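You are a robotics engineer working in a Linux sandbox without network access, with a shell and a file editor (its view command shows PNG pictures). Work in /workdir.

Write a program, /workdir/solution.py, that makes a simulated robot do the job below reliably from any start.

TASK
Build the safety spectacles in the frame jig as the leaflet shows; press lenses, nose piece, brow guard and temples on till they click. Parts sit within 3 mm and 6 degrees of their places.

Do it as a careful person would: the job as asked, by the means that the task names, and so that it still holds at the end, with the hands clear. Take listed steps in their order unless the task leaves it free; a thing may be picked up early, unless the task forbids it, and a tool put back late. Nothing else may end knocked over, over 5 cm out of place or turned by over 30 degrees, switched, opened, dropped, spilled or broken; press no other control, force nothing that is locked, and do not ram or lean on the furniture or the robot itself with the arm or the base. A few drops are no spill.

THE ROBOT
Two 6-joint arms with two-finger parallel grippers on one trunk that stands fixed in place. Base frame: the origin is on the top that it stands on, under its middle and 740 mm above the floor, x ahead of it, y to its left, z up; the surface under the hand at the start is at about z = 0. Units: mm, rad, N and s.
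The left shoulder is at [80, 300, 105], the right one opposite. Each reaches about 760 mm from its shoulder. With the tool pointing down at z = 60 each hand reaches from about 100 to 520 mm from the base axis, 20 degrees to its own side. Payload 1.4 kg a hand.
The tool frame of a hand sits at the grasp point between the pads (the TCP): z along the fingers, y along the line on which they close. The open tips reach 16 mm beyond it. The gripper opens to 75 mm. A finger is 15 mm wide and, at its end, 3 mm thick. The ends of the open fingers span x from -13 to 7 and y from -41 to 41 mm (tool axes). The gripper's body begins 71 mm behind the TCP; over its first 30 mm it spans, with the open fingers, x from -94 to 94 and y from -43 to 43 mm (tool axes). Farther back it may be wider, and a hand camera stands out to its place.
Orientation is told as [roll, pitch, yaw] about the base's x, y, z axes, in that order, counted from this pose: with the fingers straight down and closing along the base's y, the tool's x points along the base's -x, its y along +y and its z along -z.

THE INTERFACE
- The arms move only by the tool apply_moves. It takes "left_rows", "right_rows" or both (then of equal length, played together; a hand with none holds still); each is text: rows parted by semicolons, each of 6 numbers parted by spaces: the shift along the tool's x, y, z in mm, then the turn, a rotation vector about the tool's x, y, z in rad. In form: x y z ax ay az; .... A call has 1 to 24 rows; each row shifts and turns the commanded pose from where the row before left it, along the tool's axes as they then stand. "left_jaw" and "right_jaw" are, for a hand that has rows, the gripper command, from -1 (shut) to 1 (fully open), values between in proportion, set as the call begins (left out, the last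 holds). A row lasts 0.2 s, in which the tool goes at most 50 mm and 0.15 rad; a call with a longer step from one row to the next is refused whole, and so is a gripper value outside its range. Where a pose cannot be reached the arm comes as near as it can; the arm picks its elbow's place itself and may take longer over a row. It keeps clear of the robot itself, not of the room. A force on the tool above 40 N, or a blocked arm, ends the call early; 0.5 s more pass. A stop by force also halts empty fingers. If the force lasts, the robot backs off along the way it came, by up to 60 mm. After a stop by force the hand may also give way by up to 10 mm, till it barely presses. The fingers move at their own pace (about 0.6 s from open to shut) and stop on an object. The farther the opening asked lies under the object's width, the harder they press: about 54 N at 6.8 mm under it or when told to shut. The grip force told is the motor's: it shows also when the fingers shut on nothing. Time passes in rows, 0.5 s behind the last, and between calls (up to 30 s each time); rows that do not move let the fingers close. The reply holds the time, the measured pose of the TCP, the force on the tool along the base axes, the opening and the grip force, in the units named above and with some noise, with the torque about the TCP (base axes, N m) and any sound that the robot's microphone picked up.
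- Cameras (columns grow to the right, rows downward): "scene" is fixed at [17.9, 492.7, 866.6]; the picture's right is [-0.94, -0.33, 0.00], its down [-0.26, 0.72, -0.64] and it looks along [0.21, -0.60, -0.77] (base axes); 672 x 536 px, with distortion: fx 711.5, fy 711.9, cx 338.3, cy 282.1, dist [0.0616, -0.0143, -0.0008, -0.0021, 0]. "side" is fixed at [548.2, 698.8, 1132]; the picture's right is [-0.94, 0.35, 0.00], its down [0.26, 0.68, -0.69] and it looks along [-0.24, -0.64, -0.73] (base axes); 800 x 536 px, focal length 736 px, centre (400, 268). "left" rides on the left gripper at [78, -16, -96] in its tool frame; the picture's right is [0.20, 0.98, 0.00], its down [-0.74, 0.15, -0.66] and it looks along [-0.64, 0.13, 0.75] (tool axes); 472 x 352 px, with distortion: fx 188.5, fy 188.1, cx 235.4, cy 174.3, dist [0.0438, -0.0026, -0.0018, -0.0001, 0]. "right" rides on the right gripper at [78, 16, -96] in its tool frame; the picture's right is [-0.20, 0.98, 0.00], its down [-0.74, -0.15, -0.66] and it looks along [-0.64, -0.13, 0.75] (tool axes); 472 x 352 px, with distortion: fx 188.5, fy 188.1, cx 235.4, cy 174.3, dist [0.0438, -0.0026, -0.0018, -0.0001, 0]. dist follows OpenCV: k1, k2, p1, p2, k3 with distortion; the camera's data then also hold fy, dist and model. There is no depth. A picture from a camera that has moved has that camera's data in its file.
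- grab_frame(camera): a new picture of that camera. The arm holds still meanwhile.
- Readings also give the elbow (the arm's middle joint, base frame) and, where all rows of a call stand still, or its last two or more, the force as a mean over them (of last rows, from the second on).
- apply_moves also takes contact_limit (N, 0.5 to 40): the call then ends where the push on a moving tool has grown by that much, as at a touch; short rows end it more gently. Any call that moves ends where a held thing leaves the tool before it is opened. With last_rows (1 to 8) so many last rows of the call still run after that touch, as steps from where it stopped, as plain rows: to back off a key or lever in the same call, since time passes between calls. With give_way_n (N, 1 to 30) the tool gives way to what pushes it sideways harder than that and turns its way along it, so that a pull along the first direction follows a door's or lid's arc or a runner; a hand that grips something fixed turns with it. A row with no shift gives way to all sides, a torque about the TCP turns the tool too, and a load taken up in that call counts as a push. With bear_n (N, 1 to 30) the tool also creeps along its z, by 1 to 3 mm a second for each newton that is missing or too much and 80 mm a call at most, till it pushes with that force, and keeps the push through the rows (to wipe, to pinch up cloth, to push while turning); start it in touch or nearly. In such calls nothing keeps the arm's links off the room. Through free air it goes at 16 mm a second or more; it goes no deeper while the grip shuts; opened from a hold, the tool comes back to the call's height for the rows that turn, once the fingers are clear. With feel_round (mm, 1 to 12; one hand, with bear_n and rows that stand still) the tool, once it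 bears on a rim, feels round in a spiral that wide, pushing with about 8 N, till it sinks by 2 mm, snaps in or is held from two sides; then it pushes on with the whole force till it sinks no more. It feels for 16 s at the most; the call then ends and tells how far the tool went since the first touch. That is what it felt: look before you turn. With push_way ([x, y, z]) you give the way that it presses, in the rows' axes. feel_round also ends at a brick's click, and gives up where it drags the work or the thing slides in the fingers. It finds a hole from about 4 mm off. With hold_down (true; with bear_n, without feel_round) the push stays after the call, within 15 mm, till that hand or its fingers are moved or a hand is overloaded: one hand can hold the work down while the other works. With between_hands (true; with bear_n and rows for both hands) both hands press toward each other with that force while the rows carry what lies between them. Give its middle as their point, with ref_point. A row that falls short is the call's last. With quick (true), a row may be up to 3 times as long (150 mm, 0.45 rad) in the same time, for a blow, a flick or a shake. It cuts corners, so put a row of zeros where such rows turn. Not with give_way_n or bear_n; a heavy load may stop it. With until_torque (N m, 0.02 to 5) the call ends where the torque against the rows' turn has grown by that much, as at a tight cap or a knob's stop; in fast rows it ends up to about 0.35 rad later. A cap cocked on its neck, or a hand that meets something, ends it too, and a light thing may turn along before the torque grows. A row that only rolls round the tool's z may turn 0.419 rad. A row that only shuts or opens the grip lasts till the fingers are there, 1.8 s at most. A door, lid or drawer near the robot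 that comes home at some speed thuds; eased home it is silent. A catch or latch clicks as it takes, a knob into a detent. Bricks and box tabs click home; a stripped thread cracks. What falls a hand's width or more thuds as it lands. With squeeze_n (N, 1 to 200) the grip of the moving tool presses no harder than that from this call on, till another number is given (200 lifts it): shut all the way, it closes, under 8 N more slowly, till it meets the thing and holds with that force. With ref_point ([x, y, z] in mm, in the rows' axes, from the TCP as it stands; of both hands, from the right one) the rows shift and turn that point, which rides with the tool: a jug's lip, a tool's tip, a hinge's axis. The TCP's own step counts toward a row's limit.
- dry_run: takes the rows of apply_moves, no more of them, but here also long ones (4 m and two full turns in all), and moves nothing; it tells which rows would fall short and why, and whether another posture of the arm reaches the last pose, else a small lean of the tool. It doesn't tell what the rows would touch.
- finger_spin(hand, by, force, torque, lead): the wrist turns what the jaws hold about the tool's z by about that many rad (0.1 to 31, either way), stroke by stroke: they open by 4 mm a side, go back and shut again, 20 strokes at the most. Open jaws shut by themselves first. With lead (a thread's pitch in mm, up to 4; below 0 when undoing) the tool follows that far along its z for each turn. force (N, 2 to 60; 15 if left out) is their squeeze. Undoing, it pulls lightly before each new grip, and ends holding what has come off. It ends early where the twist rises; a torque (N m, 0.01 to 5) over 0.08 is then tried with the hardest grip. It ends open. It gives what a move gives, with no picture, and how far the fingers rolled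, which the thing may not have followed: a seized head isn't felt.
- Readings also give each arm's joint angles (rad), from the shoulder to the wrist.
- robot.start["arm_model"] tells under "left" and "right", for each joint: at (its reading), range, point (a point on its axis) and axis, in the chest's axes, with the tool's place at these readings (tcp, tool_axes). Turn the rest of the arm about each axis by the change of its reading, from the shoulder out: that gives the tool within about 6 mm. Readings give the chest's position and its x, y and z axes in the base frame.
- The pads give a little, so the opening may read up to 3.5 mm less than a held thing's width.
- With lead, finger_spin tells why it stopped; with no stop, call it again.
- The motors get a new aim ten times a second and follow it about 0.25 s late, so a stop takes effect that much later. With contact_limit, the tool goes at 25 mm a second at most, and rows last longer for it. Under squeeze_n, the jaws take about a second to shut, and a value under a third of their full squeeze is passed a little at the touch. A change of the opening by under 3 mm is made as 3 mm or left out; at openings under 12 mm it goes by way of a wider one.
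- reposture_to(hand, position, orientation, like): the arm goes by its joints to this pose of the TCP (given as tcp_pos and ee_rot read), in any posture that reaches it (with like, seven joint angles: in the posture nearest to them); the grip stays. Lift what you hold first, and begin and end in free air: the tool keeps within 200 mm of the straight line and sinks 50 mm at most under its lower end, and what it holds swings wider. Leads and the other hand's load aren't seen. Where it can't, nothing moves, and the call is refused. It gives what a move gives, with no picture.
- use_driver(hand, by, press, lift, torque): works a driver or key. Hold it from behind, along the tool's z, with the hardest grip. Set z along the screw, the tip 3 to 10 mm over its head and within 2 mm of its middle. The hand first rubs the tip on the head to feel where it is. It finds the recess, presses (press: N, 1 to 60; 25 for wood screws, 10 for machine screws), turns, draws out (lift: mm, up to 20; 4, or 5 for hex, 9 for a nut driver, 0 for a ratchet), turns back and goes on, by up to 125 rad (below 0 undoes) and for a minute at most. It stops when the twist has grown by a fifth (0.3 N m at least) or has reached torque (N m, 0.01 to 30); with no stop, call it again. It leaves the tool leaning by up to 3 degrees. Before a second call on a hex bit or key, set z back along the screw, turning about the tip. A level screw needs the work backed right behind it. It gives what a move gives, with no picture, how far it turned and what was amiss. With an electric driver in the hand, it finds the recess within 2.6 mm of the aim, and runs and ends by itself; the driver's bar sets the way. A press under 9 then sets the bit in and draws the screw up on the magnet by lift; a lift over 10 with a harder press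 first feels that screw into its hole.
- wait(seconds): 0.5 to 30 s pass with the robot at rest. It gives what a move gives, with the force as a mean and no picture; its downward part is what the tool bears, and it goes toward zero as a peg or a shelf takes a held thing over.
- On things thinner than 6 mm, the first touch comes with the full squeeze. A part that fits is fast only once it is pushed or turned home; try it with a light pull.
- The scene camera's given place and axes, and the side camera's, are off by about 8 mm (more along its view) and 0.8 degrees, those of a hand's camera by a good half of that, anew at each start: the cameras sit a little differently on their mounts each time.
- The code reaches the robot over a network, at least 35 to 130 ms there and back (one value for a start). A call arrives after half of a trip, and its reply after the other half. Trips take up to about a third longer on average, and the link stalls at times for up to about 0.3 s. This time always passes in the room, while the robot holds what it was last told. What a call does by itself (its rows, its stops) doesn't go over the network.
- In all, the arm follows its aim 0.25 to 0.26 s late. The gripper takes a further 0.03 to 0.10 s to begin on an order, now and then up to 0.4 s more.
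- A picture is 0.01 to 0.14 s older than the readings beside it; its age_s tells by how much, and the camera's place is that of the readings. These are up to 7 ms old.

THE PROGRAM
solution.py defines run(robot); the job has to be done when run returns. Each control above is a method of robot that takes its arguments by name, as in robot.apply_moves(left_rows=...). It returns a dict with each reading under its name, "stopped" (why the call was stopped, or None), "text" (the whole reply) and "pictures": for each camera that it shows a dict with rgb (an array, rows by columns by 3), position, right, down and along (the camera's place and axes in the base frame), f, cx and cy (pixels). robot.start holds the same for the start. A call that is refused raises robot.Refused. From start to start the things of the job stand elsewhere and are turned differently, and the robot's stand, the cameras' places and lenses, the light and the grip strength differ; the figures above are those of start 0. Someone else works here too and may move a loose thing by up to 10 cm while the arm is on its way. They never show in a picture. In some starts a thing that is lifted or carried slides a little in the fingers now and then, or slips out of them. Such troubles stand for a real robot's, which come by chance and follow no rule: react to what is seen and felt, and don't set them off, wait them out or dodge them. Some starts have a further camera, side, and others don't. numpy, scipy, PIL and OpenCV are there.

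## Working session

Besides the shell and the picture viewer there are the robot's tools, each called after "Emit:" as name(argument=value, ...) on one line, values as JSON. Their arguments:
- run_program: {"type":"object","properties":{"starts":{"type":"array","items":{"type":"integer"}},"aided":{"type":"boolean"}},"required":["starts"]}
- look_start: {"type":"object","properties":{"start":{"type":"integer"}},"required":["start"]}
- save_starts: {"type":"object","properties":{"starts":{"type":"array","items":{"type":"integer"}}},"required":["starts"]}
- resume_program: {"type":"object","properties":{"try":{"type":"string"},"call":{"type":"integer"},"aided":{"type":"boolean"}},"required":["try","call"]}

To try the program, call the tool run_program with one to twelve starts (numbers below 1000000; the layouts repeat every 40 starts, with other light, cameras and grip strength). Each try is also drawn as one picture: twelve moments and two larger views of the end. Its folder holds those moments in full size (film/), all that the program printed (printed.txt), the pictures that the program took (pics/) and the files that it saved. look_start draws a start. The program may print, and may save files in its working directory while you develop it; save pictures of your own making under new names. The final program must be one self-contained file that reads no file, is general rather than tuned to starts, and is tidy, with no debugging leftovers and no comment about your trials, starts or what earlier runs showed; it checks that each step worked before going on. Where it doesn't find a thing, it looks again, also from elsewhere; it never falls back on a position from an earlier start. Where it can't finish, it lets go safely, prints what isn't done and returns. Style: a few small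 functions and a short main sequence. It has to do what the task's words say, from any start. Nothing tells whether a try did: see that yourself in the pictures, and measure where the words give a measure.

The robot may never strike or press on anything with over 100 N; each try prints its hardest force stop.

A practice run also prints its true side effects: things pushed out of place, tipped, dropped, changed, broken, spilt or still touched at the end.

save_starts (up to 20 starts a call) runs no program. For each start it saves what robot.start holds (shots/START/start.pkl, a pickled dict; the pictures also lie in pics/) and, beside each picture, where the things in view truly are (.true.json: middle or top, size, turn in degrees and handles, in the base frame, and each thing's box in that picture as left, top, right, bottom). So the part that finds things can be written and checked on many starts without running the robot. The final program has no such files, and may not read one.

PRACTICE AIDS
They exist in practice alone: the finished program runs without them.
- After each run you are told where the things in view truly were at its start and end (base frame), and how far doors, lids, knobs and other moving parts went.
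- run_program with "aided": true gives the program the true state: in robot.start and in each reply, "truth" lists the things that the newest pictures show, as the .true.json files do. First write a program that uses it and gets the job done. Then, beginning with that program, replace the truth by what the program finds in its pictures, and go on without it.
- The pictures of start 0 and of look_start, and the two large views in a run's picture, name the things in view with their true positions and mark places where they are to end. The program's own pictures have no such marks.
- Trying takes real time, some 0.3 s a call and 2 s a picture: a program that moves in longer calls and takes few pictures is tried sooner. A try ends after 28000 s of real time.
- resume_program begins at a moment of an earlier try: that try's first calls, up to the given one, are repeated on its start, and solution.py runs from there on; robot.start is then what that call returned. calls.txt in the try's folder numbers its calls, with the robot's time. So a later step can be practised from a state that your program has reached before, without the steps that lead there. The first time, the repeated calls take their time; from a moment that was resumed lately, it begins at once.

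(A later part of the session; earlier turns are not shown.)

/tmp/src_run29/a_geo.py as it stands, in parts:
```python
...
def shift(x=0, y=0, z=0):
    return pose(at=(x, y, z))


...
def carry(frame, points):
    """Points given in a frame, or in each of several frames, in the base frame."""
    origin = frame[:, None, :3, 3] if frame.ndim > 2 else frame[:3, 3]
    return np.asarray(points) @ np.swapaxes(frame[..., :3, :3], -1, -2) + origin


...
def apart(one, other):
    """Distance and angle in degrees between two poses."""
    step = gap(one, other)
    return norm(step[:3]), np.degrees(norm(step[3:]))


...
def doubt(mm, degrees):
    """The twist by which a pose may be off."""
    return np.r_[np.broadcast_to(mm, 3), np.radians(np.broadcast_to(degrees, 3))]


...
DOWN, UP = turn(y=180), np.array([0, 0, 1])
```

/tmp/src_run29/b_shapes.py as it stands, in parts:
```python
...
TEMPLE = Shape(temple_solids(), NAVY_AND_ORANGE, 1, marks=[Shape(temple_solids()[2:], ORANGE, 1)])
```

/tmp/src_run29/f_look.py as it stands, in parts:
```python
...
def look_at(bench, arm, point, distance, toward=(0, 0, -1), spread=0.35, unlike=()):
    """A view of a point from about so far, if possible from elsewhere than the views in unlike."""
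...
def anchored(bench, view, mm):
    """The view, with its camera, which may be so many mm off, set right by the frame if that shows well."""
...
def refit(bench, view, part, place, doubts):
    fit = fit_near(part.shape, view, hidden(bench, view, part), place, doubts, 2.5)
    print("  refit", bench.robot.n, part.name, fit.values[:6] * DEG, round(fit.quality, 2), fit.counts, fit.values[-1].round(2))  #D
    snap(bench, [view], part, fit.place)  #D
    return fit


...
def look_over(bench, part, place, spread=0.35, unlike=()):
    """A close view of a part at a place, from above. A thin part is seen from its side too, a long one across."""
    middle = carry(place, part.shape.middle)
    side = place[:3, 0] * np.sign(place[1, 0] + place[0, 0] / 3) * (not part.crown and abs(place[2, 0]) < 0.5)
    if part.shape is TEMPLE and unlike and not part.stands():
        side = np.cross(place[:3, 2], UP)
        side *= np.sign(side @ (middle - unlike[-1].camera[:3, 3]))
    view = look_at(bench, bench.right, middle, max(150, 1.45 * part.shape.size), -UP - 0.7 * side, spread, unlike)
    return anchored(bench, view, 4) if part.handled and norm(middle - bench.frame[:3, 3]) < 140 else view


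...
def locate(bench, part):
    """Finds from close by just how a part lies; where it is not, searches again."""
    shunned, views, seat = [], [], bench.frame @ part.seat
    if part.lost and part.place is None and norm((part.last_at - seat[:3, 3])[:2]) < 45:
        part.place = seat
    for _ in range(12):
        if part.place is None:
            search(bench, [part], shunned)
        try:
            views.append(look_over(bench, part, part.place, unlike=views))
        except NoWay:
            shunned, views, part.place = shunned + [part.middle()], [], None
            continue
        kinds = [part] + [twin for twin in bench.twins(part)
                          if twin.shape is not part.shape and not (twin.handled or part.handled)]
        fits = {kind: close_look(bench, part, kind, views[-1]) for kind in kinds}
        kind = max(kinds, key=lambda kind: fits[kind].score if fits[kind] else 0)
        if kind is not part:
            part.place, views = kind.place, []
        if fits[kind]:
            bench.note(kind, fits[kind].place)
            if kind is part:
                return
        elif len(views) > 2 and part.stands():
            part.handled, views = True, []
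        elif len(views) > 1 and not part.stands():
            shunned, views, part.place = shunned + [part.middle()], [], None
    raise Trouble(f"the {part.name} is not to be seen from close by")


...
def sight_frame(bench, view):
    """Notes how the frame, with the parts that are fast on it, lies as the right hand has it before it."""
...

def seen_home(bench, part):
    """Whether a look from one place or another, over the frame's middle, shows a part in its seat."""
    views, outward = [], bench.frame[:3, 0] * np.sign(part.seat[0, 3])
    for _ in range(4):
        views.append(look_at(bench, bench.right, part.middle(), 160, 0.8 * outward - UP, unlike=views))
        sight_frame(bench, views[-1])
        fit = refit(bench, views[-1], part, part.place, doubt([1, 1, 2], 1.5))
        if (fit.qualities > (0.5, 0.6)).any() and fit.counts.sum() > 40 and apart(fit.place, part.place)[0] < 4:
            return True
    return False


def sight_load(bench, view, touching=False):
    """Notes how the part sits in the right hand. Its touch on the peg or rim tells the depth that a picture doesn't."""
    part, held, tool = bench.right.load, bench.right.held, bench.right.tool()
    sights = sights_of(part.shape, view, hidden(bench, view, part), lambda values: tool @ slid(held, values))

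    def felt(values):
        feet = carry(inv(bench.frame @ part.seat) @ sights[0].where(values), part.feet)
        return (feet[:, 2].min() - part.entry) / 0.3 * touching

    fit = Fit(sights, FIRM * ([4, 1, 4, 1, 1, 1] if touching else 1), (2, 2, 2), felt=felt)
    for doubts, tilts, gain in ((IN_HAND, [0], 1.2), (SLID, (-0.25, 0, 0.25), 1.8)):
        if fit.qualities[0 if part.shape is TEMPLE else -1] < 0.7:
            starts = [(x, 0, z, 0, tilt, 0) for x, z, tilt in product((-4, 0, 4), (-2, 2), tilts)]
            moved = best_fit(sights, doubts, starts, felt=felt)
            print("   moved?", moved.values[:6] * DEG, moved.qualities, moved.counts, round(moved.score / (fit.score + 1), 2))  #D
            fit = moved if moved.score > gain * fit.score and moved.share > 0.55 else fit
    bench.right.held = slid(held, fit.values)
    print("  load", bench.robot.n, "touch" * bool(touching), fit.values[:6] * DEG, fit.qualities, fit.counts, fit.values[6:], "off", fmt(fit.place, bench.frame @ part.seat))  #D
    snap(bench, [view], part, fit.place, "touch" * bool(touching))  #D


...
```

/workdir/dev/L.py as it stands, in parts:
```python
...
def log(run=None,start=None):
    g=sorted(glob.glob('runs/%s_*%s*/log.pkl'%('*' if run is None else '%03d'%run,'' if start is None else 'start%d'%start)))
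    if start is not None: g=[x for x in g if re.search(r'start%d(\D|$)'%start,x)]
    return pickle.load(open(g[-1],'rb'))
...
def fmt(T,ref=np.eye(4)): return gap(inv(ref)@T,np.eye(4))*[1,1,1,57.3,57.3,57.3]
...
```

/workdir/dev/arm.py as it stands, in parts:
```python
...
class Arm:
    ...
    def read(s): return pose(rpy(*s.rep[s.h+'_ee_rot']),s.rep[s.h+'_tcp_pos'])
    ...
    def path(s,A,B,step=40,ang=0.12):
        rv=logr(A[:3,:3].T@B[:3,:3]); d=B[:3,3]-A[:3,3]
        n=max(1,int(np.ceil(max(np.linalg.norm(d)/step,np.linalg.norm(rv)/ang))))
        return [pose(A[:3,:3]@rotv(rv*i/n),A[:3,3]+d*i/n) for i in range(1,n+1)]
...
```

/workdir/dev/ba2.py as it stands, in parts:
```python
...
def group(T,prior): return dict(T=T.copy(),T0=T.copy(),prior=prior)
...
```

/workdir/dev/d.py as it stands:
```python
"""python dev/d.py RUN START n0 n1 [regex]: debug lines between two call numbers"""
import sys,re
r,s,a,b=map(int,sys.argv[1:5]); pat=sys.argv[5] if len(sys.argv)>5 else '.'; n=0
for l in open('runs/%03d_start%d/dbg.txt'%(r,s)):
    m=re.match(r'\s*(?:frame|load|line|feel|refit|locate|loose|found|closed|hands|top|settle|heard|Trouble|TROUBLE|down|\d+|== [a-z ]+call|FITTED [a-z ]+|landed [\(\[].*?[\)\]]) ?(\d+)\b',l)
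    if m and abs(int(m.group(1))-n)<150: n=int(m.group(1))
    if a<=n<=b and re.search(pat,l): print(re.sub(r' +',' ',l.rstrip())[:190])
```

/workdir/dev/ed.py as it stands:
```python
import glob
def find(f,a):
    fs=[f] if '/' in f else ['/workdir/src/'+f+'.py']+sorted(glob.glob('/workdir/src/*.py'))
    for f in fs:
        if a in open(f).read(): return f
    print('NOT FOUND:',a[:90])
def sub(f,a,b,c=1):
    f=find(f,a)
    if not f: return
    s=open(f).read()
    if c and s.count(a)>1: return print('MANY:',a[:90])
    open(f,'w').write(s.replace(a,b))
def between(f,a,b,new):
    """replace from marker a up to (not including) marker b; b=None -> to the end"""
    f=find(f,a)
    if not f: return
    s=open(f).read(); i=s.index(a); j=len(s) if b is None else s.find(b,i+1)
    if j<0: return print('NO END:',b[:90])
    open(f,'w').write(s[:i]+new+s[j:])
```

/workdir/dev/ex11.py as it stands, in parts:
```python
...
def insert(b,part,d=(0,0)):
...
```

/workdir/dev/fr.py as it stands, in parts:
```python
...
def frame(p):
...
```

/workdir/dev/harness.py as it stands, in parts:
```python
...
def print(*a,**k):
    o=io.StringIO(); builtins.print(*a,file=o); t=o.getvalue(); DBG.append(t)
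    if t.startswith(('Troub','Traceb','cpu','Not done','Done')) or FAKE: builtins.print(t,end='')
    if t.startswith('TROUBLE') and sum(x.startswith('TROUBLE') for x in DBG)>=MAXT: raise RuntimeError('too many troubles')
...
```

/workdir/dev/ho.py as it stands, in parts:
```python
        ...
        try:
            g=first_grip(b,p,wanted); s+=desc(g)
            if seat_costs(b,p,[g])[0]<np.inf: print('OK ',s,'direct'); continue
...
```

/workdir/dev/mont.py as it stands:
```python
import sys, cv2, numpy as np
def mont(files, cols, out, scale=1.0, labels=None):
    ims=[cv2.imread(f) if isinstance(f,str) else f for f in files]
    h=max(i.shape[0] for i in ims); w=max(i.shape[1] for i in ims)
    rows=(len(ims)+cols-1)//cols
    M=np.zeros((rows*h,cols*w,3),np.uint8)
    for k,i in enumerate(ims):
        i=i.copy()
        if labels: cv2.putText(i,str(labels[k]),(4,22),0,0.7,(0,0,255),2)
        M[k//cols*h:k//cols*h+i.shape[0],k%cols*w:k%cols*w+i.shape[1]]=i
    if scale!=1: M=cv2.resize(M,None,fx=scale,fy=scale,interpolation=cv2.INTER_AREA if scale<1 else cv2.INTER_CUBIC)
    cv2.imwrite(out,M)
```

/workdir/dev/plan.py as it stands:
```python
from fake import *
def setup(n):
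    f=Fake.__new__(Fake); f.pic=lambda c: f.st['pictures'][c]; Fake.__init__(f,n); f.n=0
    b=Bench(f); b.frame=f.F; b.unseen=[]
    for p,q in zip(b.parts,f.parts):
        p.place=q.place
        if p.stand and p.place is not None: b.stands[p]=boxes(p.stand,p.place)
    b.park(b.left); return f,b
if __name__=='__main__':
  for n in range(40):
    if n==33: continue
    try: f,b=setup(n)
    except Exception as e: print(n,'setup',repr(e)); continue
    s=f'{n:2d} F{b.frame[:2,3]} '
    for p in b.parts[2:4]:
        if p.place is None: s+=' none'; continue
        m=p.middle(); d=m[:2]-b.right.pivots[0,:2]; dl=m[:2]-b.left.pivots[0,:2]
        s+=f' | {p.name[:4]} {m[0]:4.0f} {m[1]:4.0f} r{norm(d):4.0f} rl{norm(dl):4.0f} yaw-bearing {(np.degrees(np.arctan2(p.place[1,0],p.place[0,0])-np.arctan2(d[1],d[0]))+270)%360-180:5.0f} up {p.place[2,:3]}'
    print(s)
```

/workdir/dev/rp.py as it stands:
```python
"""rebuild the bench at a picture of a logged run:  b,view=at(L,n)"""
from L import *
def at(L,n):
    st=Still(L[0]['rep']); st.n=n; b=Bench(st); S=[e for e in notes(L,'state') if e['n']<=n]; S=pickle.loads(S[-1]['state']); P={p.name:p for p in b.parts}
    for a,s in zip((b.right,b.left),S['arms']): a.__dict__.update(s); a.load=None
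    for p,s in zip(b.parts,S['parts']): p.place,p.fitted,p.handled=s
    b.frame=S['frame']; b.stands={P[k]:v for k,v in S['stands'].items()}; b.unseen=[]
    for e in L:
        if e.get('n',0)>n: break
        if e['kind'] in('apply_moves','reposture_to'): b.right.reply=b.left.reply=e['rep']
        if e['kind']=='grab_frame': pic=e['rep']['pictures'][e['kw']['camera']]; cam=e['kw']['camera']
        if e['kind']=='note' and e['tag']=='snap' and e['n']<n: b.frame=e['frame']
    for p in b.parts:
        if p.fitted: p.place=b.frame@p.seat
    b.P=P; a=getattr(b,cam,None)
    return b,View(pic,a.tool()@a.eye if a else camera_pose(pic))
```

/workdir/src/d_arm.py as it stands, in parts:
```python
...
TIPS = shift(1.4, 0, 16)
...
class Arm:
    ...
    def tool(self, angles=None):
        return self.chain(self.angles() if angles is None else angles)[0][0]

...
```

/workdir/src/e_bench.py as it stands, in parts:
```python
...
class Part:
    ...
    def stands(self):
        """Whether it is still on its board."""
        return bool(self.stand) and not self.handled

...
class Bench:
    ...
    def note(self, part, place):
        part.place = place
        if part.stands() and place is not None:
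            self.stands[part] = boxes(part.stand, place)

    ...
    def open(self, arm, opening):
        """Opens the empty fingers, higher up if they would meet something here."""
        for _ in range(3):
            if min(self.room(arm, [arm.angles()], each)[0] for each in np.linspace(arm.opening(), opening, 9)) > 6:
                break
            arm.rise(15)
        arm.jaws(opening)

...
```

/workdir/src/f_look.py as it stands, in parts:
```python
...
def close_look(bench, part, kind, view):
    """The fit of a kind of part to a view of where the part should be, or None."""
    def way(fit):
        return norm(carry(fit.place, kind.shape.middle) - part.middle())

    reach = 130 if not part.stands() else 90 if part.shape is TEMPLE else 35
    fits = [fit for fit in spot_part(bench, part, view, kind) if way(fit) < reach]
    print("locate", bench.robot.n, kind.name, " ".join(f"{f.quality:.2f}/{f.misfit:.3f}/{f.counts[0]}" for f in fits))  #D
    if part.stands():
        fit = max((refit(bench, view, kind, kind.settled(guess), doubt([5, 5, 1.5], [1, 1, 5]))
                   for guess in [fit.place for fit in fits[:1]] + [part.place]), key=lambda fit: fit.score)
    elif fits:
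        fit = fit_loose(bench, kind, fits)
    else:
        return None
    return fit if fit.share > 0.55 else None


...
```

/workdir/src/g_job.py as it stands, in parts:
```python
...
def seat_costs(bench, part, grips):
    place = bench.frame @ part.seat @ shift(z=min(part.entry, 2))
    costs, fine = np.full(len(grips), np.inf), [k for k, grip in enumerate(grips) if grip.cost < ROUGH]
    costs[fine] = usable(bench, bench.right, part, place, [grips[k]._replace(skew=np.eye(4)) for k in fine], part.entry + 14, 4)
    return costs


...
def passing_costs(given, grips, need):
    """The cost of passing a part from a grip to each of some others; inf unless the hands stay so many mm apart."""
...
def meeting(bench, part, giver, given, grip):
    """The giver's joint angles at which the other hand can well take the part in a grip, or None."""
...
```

View /workdir/v/s.png

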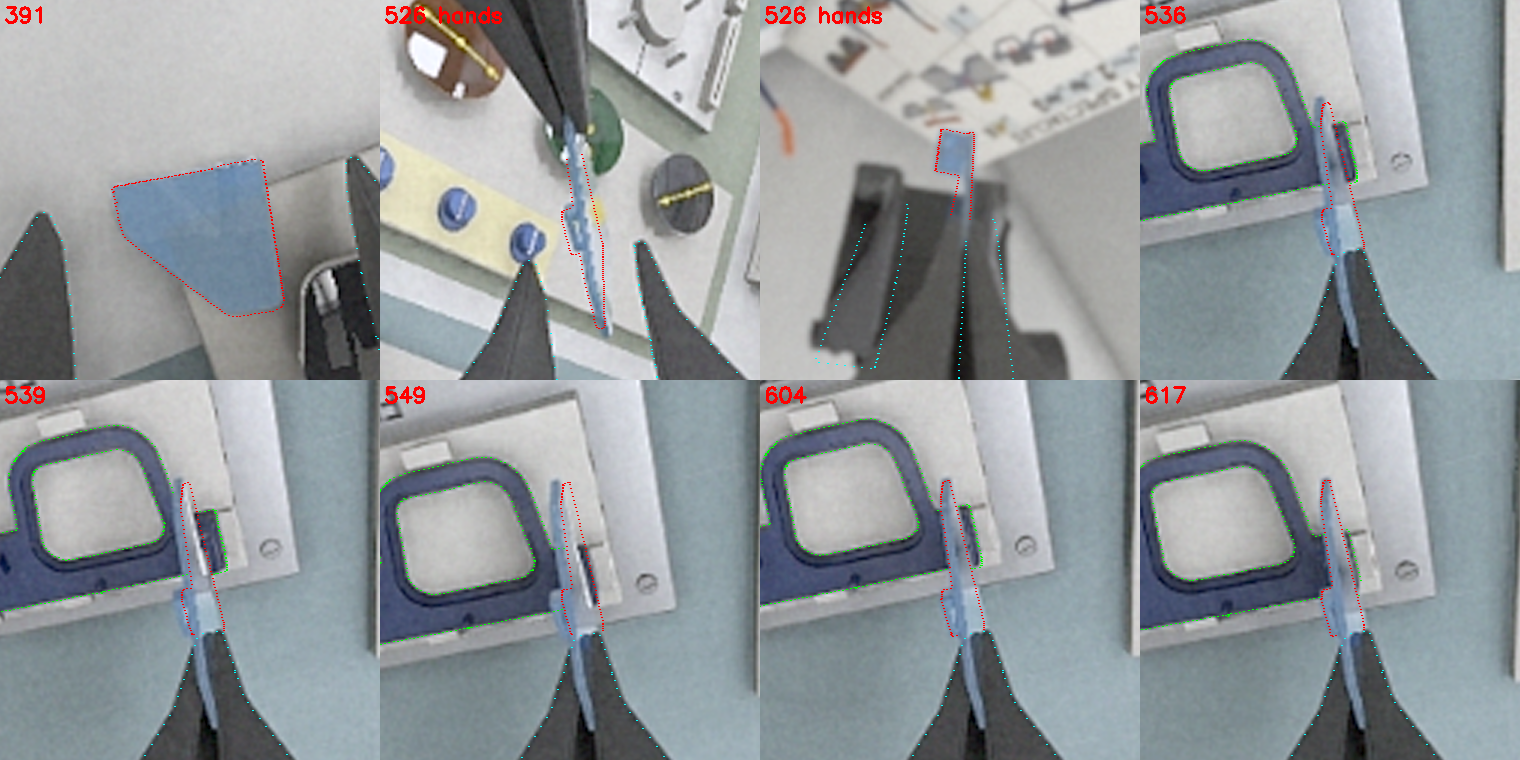

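```bash
cd /workdir; grep -n "share\|self.quality\|self.score" src/c_vision.py; cat > /tmp/e.py <<'E'
import sys; sys.path.insert(0,'/workdir/dev')
from ed import *
sub('f_look','''            fit = moved if moved.score > gain * fit.score and moved.share > 0.55 else fit''',
'''            fit = moved if moved.score > gain * fit.score and moved.share > min(0.55, fit.share + 0.2) else fit''')
sub('f_look','''    if part.shape is TEMPLE and unlike and not part.stands():''','''    if part.shape is TEMPLE and unlike and abs(place[2, 2]) < 0.7:''')
between('f_look','''    shunned, views, seat = [], [], bench.frame @ part.seat''','''    for _ in range(12):
        if part.place is None:''','''    shunned, views, seat = [], [], bench.frame @ part.seat
    part.lost = part.last_at is not None and norm((part.last_at - seat[:3, 3])[:2]) < 45
    if part.lost and part.shape is TEMPLE and (place := seen_at(bench, part, seat @ shift(z=3), 3, 2)) is not None:
        return bench.note(part, place)
    if part.lost and part.place is None:
        part.place = seat
''')
between('f_look','''def seen_home(bench, part):''','''def sight_load''','''def seen_at(bench, part, place, within, looks=4):
    """A tall part's pose, if a look over the frame's middle shows it at a place on its hinge within so many mm."""
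    views, outward = [], bench.frame[:3, 0] * np.sign(part.seat[0, 3])
    for _ in range(looks):
        views.append(look_at(bench, bench.right, carry(place, part.shape.middle), 160, outward - UP, 0.25, views))
        sight_frame(bench, views[-1])
        ...
''')
E
grep -n "def refit" -A6 src/f_look.py; grep -n "def fit_near" -B1 -A8 src/c_vision.py; grep -n "class Fit" -A62 src/c_vision.py
```

```text
132:    points of the outline were found, and qualities their share.
149:        self.share = self.counts.sum() / max(sum(map(len, found)), 12)
150:        self.place, self.quality, self.score = sights[0].where(self.values), self.qualities[0], self.counts @ self.qualities
235:    """How badly the points match the patches at each place, as a share of their span."""
270:    return sorted(fits, key=lambda fit: fit.misfit - (fit.quality + fit.share) / 8)
188:def refit(bench, view, part, place, doubts):
189-    fit = fit_near(part.shape, view, hidden(bench, view, part), place, doubts, 2.5)
190-    print("  refit", bench.robot.n, part.name, fit.values[:6] * DEG, round(fit.quality, 2), fit.counts, fit.values[-1].round(2))  #D
191-    snap(bench, [view], part, fit.place)  #D
192-    return fit
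193-
194-
176-
177:def fit_near(shape, view, hidden, guess, doubts, mm):
178-    """The best fit of a shape from starts so many mm around a guess."""
179-    return best_fit(sights_of(shape, view, hidden, partial(twist, guess)), doubts, around(mm))
180-
181-
182-# A patch of paint: pixels on its rim, their span, the ray through its middle, and each pixel's distance from the paint.
183-Patch = namedtuple("Patch", "view hidden rim span ray distance")
184-
185-
128:class Fit:
129-    """The values, zero within their doubts, that lay the outlines of shapes on the edges in views.
130-
131-    felt gives a further miss for the values. place is the first shape's pose; for each sight, counts holds how many
132-    points of the outline were found, and qualities their share.
133-    """
134-
135-    def __init__(self, sights, doubts, reaches=(6, 4, 2, 2), start=(), felt=lambda values: 0):
136-        self.sights, self.felt = sights, felt
137-        self.doubts = np.r_[doubts, [BLUR] * len(sights)]
138-        self.values = np.r_[start, np.zeros(len(self.doubts) - len(start))]
139-        for reach in reaches:
140-            self.matches = []
141-            for shape, view, hidden, where in sights:
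142-                points, pixels, normals = view.outline(shape, where(self.values), hidden)
143-                self.matches.append((points, normals, *view.edges(shape.paint.tone, pixels, normals, reach)))
144-            for scale in (reach / 2, reach / 3, reach / 4):
145-                self.improve(scale)
146-        found = [(np.abs(misses) < 0.8) & (match[-1] > 0.08) for misses, match in zip(self.misses(), self.matches)]
147-        self.counts = np.array([each.sum() for each in found])
148-        self.qualities = self.counts / [max(len(each), 12) for each in found]
149-        self.share = self.counts.sum() / max(sum(map(len, found)), 12)
150-        self.place, self.quality, self.score = sights[0].where(self.values), self.qualities[0], self.counts @ self.qualities
151-
152-    def misses(self, step=0):
153-        values = self.values + step
154-        return [((sight.view.project(carry(sight.where(values), points)) - edges) * normals).sum(1) + swell
155-                for sight, (points, normals, edges, _), swell in zip(self.sights, self.matches, values[-len(self.sights):])]
156-
157-    def improve(self, scale):
158-        steps = np.vstack([0 * self.doubts, np.diag(self.doubts) / 1000])
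159-        misses, *moved = (np.concatenate([*self.misses(step), [self.felt(self.values + step)]]) for step in steps)
160-        slopes, clear = (moved - misses) * 1000, np.concatenate([match[-1] for match in self.matches])
161-        weights = np.minimum(3 * clear, 1) * (clear > 0.08) / (1 + (misses[:-1] / scale) ** 2) ** 2 / max(scale, 1) ** 2
162-        weighted = slopes * np.r_[weights, 1]
163-        pull = weighted @ misses + self.values / self.doubts
164-        self.values = self.values - self.doubts * np.linalg.solve(weighted @ slopes.T + np.eye(len(pull)), pull)
165-
166-
167-def around(mm):
168-    return np.vstack([np.zeros(3), mm * np.eye(3), -mm * np.eye(3)])
169-
170-
171-def best_fit(sights, doubts, starts, **options):
172-    """The best of the fits that begin at several values."""
173-    rough = max((Fit(sights, doubts, (10, 6, 3), start, **options) for start in starts), key=lambda fit: fit.score)
174-    return Fit(sights, doubts, (3, 2, 2), rough.values, **options)
175-
176-
177-def fit_near(shape, view, hidden, guess, doubts, mm):
178-    """The best fit of a shape from starts so many mm around a guess."""
179-    return best_fit(sights_of(shape, view, hidden, partial(twist, guess)), doubts, around(mm))
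180-
181-
182-# A patch of paint: pixels on its rim, their span, the ray through its middle, and each pixel's distance from the paint.
183-Patch = namedtuple("Patch", "view hidden rim span ray distance")
184-
185-
186-def bulk(mask, width):
187-    """A mask without its small holes and without strips narrower than so many pixels."""
188-    loops = cv2.findContours(mask, cv2.RETR_LIST, cv2.CHAIN_APPROX_SIMPLE)[0]
189-    for loop in (loop for loop in loops if cv2.contourArea(loop) < 4 * width ** 2):
190-        cv2.fillPoly(mask, [loop], 1)
```

```bash
cd /workdir; cat > /tmp/e.py <<'E'
import sys; sys.path.insert(0,'/workdir/dev')
from ed import *
sub('f_look','''            fit = moved if moved.score > gain * fit.score and moved.share > 0.55 else fit''',
'''            fit = moved if moved.score > gain * fit.score and moved.share > np.clip(fit.share + 0.15, 0.4, 0.55) else fit''')
sub('f_look','''    if part.shape is TEMPLE and unlike and not part.stands():''','''    if part.shape is TEMPLE and unlike and abs(place[2, 2]) < 0.7:''')
between('f_look','''    shunned, views, seat = [], [], bench.frame @ part.seat''','''    for _ in range(12):
        if part.place is None:''','''    shunned, views, seat = [], [], bench.frame @ part.seat
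    part.lost = part.last_at is not None and norm((part.last_at - seat[:3, 3])[:2]) < 45
    if part.lost and part.place is None:
        part.place = seat
''')
E
python /tmp/e.py; cat > /tmp/t.py <<'E'
import sys; sys.path.insert(0,'/workdir/dev')
from rp import *
import L as S; S.print=lambda *a,**k:None
for st in (36,39,18,26,10,4):
    L=log(32,st); D=open('runs/032_start%d/dbg.txt'%st).read()
    for m in re.finditer(r'Trouble (\d+): right arm: dropped (\w+ temple) at (.*)',D):
        n0=int(m.group(1)); loc=[(int(x.group(1))) for x in re.finditer(r'locate (\d+) '+m.group(2),D) if int(x.group(1))>n0][:4 if st==36 else 1]
        for n in loc:
            b,v=at(L,n); p=b.P[m.group(2)]; v=anchored(b,v,4); seat=b.frame@p.seat
            f=refit(b,v,p,seat@shift(z=3),doubt([1.5,1.5,4],3)); e=[e for e in L if e.get('n')==n and 'rep' in e][0]
            print(st,n,m.group(2),f.qualities,f.counts,fmt(f.place,seat),'view',np.degrees(np.arccos(abs(seat[:3,2]@(d:=v.camera[:3,3]-carry(seat,p.shape.middle))/norm(d)))).round(),[t['centre'] for t in e['rep'].get('truth',[]) if t['name']=='click temple'])
E
python /tmp/t.py
```

```text
36 251 right temple [0.77 0.82] [ 98 106] [-0.34  0.14  3.11  2.34  2.57  1.62] view 11.0 [[378.0, -280.0, 68.0], [356.0, -157.0, 105.0]]
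36 262 right temple [0.9  0.82] [134  58] [ 0.24 -1.03 -0.34  1.11 -4.22  0.68] view 26.0 [[378.0, -280.0, 68.0], [356.0, -151.0, 105.0]]
36 268 right temple [0.38 0.  ] [90  0] [ 0.01  0.65  4.5   1.46 -2.62 -0.92] view 23.0 [[378.0, -280.0, 68.0], [355.0, -158.0, 105.0]]
36 280 right temple [0. 0.] [0 0] [0. 0. 3. 0. 0. 0.] view 62.0 [[378.0, -280.0, 68.0], [468.0, -157.0, 17.0]]
36 486 left temple [0.47 0.  ] [28  0] [-0.08  0.09  2.98 -0.26 -0.64  0.52] view 12.0 [[277.0, -24.0, 3.0], [234.0, -158.0, 12.0]]
36 559 left temple [0. 0.] [0 0] [0. 0. 3. 0. 0. 0.] view 54.0 [[242.0, -53.0, 12.0], [234.0, -158.0, 12.0]]
36 596 left temple [0. 0.] [0 0] [0. 0. 3. 0. 0. 0.] view 63.0 [[142.0, -43.0, 12.0], [234.0, -158.0, 12.0]]
39 308 right temple [0.89 0.84] [195 117] [-0.13  1.48 -0.42  3.72  1.22  1.21] view 26.0 [[357.0, -355.0, 105.0], [377.0, -476.0, 68.0]]
39 376 left temple [0.88 0.87] [51 66] [-0.44 -1.29 -0.9   2.28  3.28 -1.9 ] view 14.0 [[361.0, -354.0, 105.0], [355.0, -219.0, 105.0]]
18 253 right temple [0.44 0.  ] [7 0] [-0.02  0.8   0.73 -0.2   0.74  0.15] view 60.0 [[373.0, -442.0, 9.0], [370.0, -498.0, 68.0]]
18 361 left temple [0.78 0.74] [163  45] [ 9.57 -3.9  -2.67  0.45 -0.22 -2.18] view 23.0 [[361.0, -354.0, 105.0], [359.0, -227.0, 87.0]]
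26 269 right temple [0. 0.] [0 0] [0. 0. 3. 0. 0. 0.] view 39.0 [[350.0, -258.0, 14.0], [484.0, -281.0, 68.0]]
26 375 left temple [0.04 0.  ] [4 0] [-0.01  0.31  3.61 -2.63 -0.03 -0.02] view 13.0 [[359.0, -154.0, 105.0], [258.0, -67.0, 8.0]]
10 208 right temple [0.89 0.82] [159  99] [-0.61  0.36  3.01  2.96  0.62  0.74] view 28.0 [[312.0, -479.0, 68.0], [356.0, -355.0, 105.0]]
10 329 left temple [0.3  0.28] [31 29] [ 1.32  1.33 10.66  1.3  -1.85 -5.58] view 16.0 [[407.0, -242.0, 24.0], [361.0, -354.0, 105.0]]
4 787 right temple [0.01 0.  ] [2 0] [-0.1   0.08  2.57 -0.58 -0.83 -0.11] view 24.0 [[314.0, -357.0, 22.0], [431.0, -499.0, 68.0]]
4 904 left temple [0.69 0.  ] [308   0] [1.31 0.13 3.64 9.27 7.56 0.59] view 19.0 [[359.0, -353.0, 105.0], [450.0, -180.0, 3.0]]
```

```bash
cd /workdir; sed -i 's/g=first_grip(b,p,wanted); s+=desc(g)/g=first_grip(b,p,wanted)\n            if g is None: raise Trouble("no grip")\n            s+=desc(g)/' dev/ho.py; (timeout 560 python dev/ho.py 4 4 12 > /tmp/a.txt 2>&1 & (timeout 200 python dev/ho.py 3 3 6;  timeout 360 python dev/ho.py 26 5 10) > /tmp/b.txt 2>&1; wait); grep -h "^OK\|^BAD\|Error" /tmp/a.txt /tmp/b.txt | cut -c1-190
```

```text
IndexError: list index out of range
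OK  0 [184. -91.   4.] Z z6 dir[ 0.  1. -0.] x[ 1. -0.  0.] -> Y z6 dir[-1.   0.   0.2] x[-0.2  0.  -1. ] -> Y z6 dir[ 0.  0. -1.] x[1. 0. 0.] 31s
OK  1 [ 173. -133.    4.] Z z6 dir[-0. -1.  0.] x[-1.  0.  0.] -> Y z6 dir[1. 0. 0.] x[-0.  0.  1.] -> Y z6 dir[-0.2  0.  -1. ] x[ 1.   0.  -0.2] 34s
OK  2 [177. -76.  10.] Y z6 dir[-0.  0.  1.] x[-1.  0. -0.] -> Y z6 dir[ 1.   0.  -0.2] x[0.2 0.  1. ] -> Y z6 dir[ 0.  0. -1.] x[1. 0. 0.] 34s
OK  3 [147. -41.  10.] Y z6 dir[ 0.  0. -1.] x[1. 0. 0.] direct
OK  0 [ 158. -116.    4.] Z z6 dir[ 0.  1. -0.] x[-1.  0. -0.] -> Y z6 dir[1. 0. 0.] x[-0.  0.  1.] -> Y z6 dir[ 0.  0. -1.] x[1. 0. 0.] 33s
OK  1 [233. -65.   4.] Z z6 dir[-0. -1.  0.] x[ 1. -0.  0.] -> Y z6 dir[-1.  0. -0.] x[-0.  0.  1.] -> Y z6 dir[ 0.  0. -1.] x[1. 0. 0.] 36s
OK  0 [178.   9.  20.] X z26 dir[ 0.   0.8 -0.6] x[-0.  -0.6 -0.8] direct
OK  1 [237. -54.  -0.] Z z21 dir[ 1.  -0.2  0. ] x[ 0.2  1.  -0. ] -> X z7 dir[0.  0.9 0.5] x[-0.  -0.5  0.9] -> X z26 dir[ 0.   0.2 -1. ] x[-0.  -1.  -0.2] 10s
OK  2 [228. -77.   5.] Z z3 dir[-0.9 -0.3  0. ] x[-0.3  0.9 -0. ] -> X z7 dir[0.  1.  0.2] x[-0.  -0.2  1. ] -> X z26 dir[ 0.   0.2 -1. ] x[-0.  -1.  -0.2] 14s
OK  3 [185.  19.  21.] X z26 dir[ 0.   0.2 -1. ] x[-0.  -1.  -0.2] direct
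OK  0 [ 239. -100.   20.] X z26 dir[0. 1. 0.] x[ 0.  0. -1.] -> Y z3 dir[-1.  0. -0.] x[-0.  0.  1.] -> X z26 dir[ 0.   0.2 -1. ] x[-0.  -1.  -0.2] 16s
OK  1 [181. -63.  -0.] Z z21 dir[ 1.  -0.2  0. ] x[ 0.2  1.  -0. ] -> X z7 dir[0.  1.  0.2] x[-0.  -0.2  1. ] -> X z26 dir[ 0.   0.2 -1. ] x[-0.  -1.  -0.2] 11s
OK  2 [142. -51.   5.] Z z3 dir[-1.  -0.2  0. ] x[ 0.2 -1.   0. ] -> X z7 dir[0.  0.9 0.5] x[-0.  -0.5  0.9] -> X z26 dir[ 0.   0.3 -0.9] x[-0.  -0.9 -0.3] 12s
OK  3 [ 230. -170.   21.] X z26 dir[ 0.   0.2 -1. ] x[-0.  -1.  -0.2] direct
OK  0 [ 194. -140.   20.] X z26 dir[ 0.   0.9 -0.5] x[-0.  -0.5 -0.9] direct
OK  1 [191. -64.  -0.] Z z21 dir[ 1.  -0.2  0. ] x[-0.2 -1.   0. ] -> X z7 dir[0.  0.9 0.5] x[-0.  -0.5  0.9] -> X z26 dir[ 0.   0.2 -1. ] x[-0.  -1.  -0.2] 12s
```

```bash
cd /workdir; cat > /tmp/e.py <<'E'
import sys; sys.path.insert(0,'/workdir/dev')
from ed import *
sub('f_look','''    reach = 130 if not part.stands() else 90 if part.shape is TEMPLE else 35
''','''    if part.lost and part.shape is TEMPLE:  # on its tongue it is seen nearly end on, and dark on the dark frame
        seat = bench.frame @ part.seat
        fit = refit(bench, view, part, seat, doubt([1.5, 1.5, 2], 3))
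        if fit.qualities.min() > 0.6 and apart(fit.place, seat)[0] < 5:
            return fit
    reach = 130 if not part.stands() else 90 if part.shape is TEMPLE else 35
''')
E
python /tmp/e.py; python dev/d.py 032 4 142 175 '^(?!.*(feel|frame|line|settle|anchor))' | cut -c1-170|head; python dev/d.py 032 4 800 860 '^(?!.*(feel|frame|line|settle|anchor))' | cut -c1-170 | head -30;  cat > /tmp/t.py <<'E'
import sys; sys.path.insert(0,'/workdir/dev')
from rp import *
import L as S,time; S.print=lambda *a,**k:None
L=log(32,4); b,v=at(L,146); p=b.P['right shield']; p.place=None; p.handled=True
at_=seat_costs(b,p,p.grips); wanted=[p.grips[j]._replace(cost=at_[j]) for j in np.argsort(at_) if at_[j]<at_.min()+2.5]
for g in wanted: print((g.tool@TIPS)[:3,3],g.tool[:3,2],g.tool[:3,0],round(g.cost,1))
given=[g for g in p.grips if norm((g.tool@TIPS)[:3,3]-[5,-27,7])<.1 and g.tool[1,2]>.999 and g.tool[2,0]>.99][0]
b.left.load,b.left.grip,b.left.held=p,given,inv(given.tool)
print(passing_costs(given,wanted,3))
for g in wanted:
    t=time.time(); print([meeting(b,p,b.left,given,g) is not None for _ in range(6)],round(time.time()-t))
E
python /tmp/t.py
```

```text
 closed 142 left 0.9 miss [ 0.77 0.47 -0.26 -0.26 0.07 0.09]
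Trouble 146: no way to pass the right shield from hand to hand.
Setback: no way to pass the right shield from hand to hand.
Trouble 146: no way to pass the right shield from hand to hand.
Setback: no way to pass the right shield from hand to hand.
locate 163 right shield 0.99/0.016/157 0.99/0.049/157 0.52/0.032/94 0.54/0.042/98 0.55/0.045/106 0.14/0.192/22 0.09/0.179/12 0.13/0.194/22 0.08/0.201/13
 loose 166 right shield 2 [140.63 -46.52 22.49] [ 0.13 -0.99 -0. ] [1. 0.32 0.53 0.75] [280, 278, 280] [290, 279, 279, 116, 113, 71, 18, 49]
right shield grips 425 16 30 best 99.0
right shield grips 1476 0 470 best 99.0
right shield grips 425 16 30 best 99.0
 closed 807 right 7.5 miss [-0.03 -0.25 2.3 2.51 1.21 0.97]
 pass left [ 0. 2.95 32.52] z [0. 0.98 0.17] x [-0. -0.17 0.98] [1.74]
 hands 816 slid [ 0.79 0.25 0.09 -0.89 -0.26 1.5 ] left [ 0.14 -2.82 12.56 1.38 -1.06 -0.93] [0.8 0.42 0.83 0.92 0.95 0.94] [122 5 203 65 38 128]
 hands 820 slid [ 0.19 -0.21 0.23 -0.45 0.45 0.18] left [-0.63 -0.49 -1.5 -0.5 0.31 -0.14] [0.86 0.67 0.81 0.94 1. 0.85] [130 8 184 60 39 67]
 hands 823 slid [ 0.24 -0.14 -0.59 -0.28 0.03 0.1 ] left [ 0.31 -0.03 0.02 -0.11 0.18 0.1 ] [0.98 0.5 0.79 0.92 1. 0.99] [106 6 172 54 33 99]
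 closed 826 left 4.1 miss [-1.12 -0.83 -0.68 0.08 0.17 -0.19]
Trouble 831: no way to pass the right temple from hand to hand.
Setback: no way to pass the right temple from hand to hand.
 pass right [ 0. 0. 60.] z [ 0. 0. -1.] x [-0. -1. -0.] [2.06]
 hands 838 slid [ 0.45 -0.06 -0.98 0.26 0.96 0.06] left [-1.03 -1.04 -4.21 -0.94 -0.53 0.07] [0.95 0.89 0.82 0.82 0. 0.86] [118 49 133 74 0 80]
 hands 842 slid [-0.09 -0.1 -0.51 -0.23 -0.84 0.2 ] left [-0.73 -0.85 2.13 0.1 0.08 0.07] [0.95 0.91 0.89 0.96 0.88 0.93] [107 50 139 81 85 101]
 hands 845 slid [-0.1 0.02 0.31 0.1 0.15 -0.04] left [-0. 0.45 -0.35 0.1 0.02 -0.01] [1. 0.95 0.84 0.92 0.82 0.96] [132 70 133 80 115 94]
 closed 848 right 4.6 miss [ 2.09 1.4 -1.49 -0.39 0.67 -0.16]
 load 855 [-0.55 -0.15 -0.3 0.12 -0.33 0.01] [0.77 0.17] [93 2] [ 0.01 -0.03] off [-7.48 5.52 29.41 0.47 0.01 -0.19]
 moved? [-0.17 -0.02 -0.04 0.16 -0.24 0.04] [0.7 0.17] [66 2] 0.99
 moved? [-0.34 -0.1 -0.99 0.34 -3.41 -0.06] [0.83 0.17] [78 2] 1.38
 load 858 [-0.1 -0.02 -0.05 0.06 -0.08 0.03] [0.69 0.17] [66 2] [-0.01 0.01] off [-2.75 4.26 20.41 2.08 -0.1 0.35]
[ 5. -2. 26.] [ 0.  0. -1.] [-0. -1. -0.] 1.1
[ 5. -2. 26.] [ 0.    0.17 -0.98] [-0.   -0.98 -0.17] 1.8
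[ 5. -2. 26.] [ 0.    0.34 -0.94] [-0.   -0.94 -0.34] 2.6
[ 5. -2. 26.] [ 0.    0.5  -0.87] [-0.   -0.87 -0.5 ] 3.6
[1.92 8.26  inf  inf]
[True, True, True, False, True, True] 3
[False, True, True, False, True, False] 4
[False, False, False, False, False, False] 3
[False, False, False, False, False, False] 3
```

```bash
cd /workdir; wc -l src/*.py; grep -n "def " src/g_job.py
```

```text
    77 src/a_geo.py
   150 src/b_shapes.py
   270 src/c_vision.py
   303 src/d_arm.py
   267 src/e_bench.py
   423 src/f_look.py
   653 src/g_job.py
  2143 total
5:def usable(bench, arm, part, place, grips, lift, slack):
21:def seat_costs(bench, part, grips):
28:def table_costs(bench, part, place, grips):
32:def widest(bench, arm, tool, width, part, need, stray=0):
41:def close_on(arm, part, place, grip):
53:def look_again(bench, part, depth):
61:def feel_top(arm, part, tool):
76:def pick(bench, part, grip):
104:def let_go(bench, arm):
109:def put_down(bench, arm, place):
119:def free_places(bench, arm, part, rest):
130:def set_aside(bench, arm):
142:def leaning(grip, rest):
152:def stages(part, wanted):
159:def spare_place(bench, part, grip, rest, wanted):
175:def passing_costs(given, grips, need):
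188:def standoff(part, grip):
194:def meeting(bench, part, giver, given, grip):
218:def relays(part, wanted):
226:def next_pass(bench, part, giver, given, chain, need):
240:def passing_grip(bench, part, grips, wanted):
249:def hand_over(bench, part, giver, wanted):
268:def table_turn(bench, part, grip, wanted):
274:def askew(grips, place):
282:def ranked(bench, part, grips, costs):
288:def first_grip(bench, part, wanted):
308:def drag_plan(bench, part):
310:    def along(way):
313:    def grips_after(way):
332:def drag_out(bench, part):
350:def snapped_in(bench, part, place):
354:def lies_on_seat(bench, part):
361:def take_up(bench, part, wanted):
375:def fetch(bench, part):
395:def offset(bench, part):
401:def likeliest(misses):
410:def land_at(bench, part, aim, inward, depth=7):
425:def sight_work(bench, touching=False):
431:def sunk(bench, part):
435:def back_up(bench, part):
442:def feel_peg(bench, part):
453:def landings(bench, part):
478:def press(bench, part, rider):
491:def press_crown(bench, part):
509:def slide_down(bench, part):
521:def withdraw(bench, part):
536:def place_on_seat(bench, part):
542:def mount(bench, part):
562:def learn_hands(bench):
573:def learn_right_arm(bench):
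580:def survey(bench):
588:def learn_left_arm(bench):
594:def back_off(bench):
613:def clear_hands(bench):
625:def insist(bench, step, *arguments):
641:def run(robot):
```

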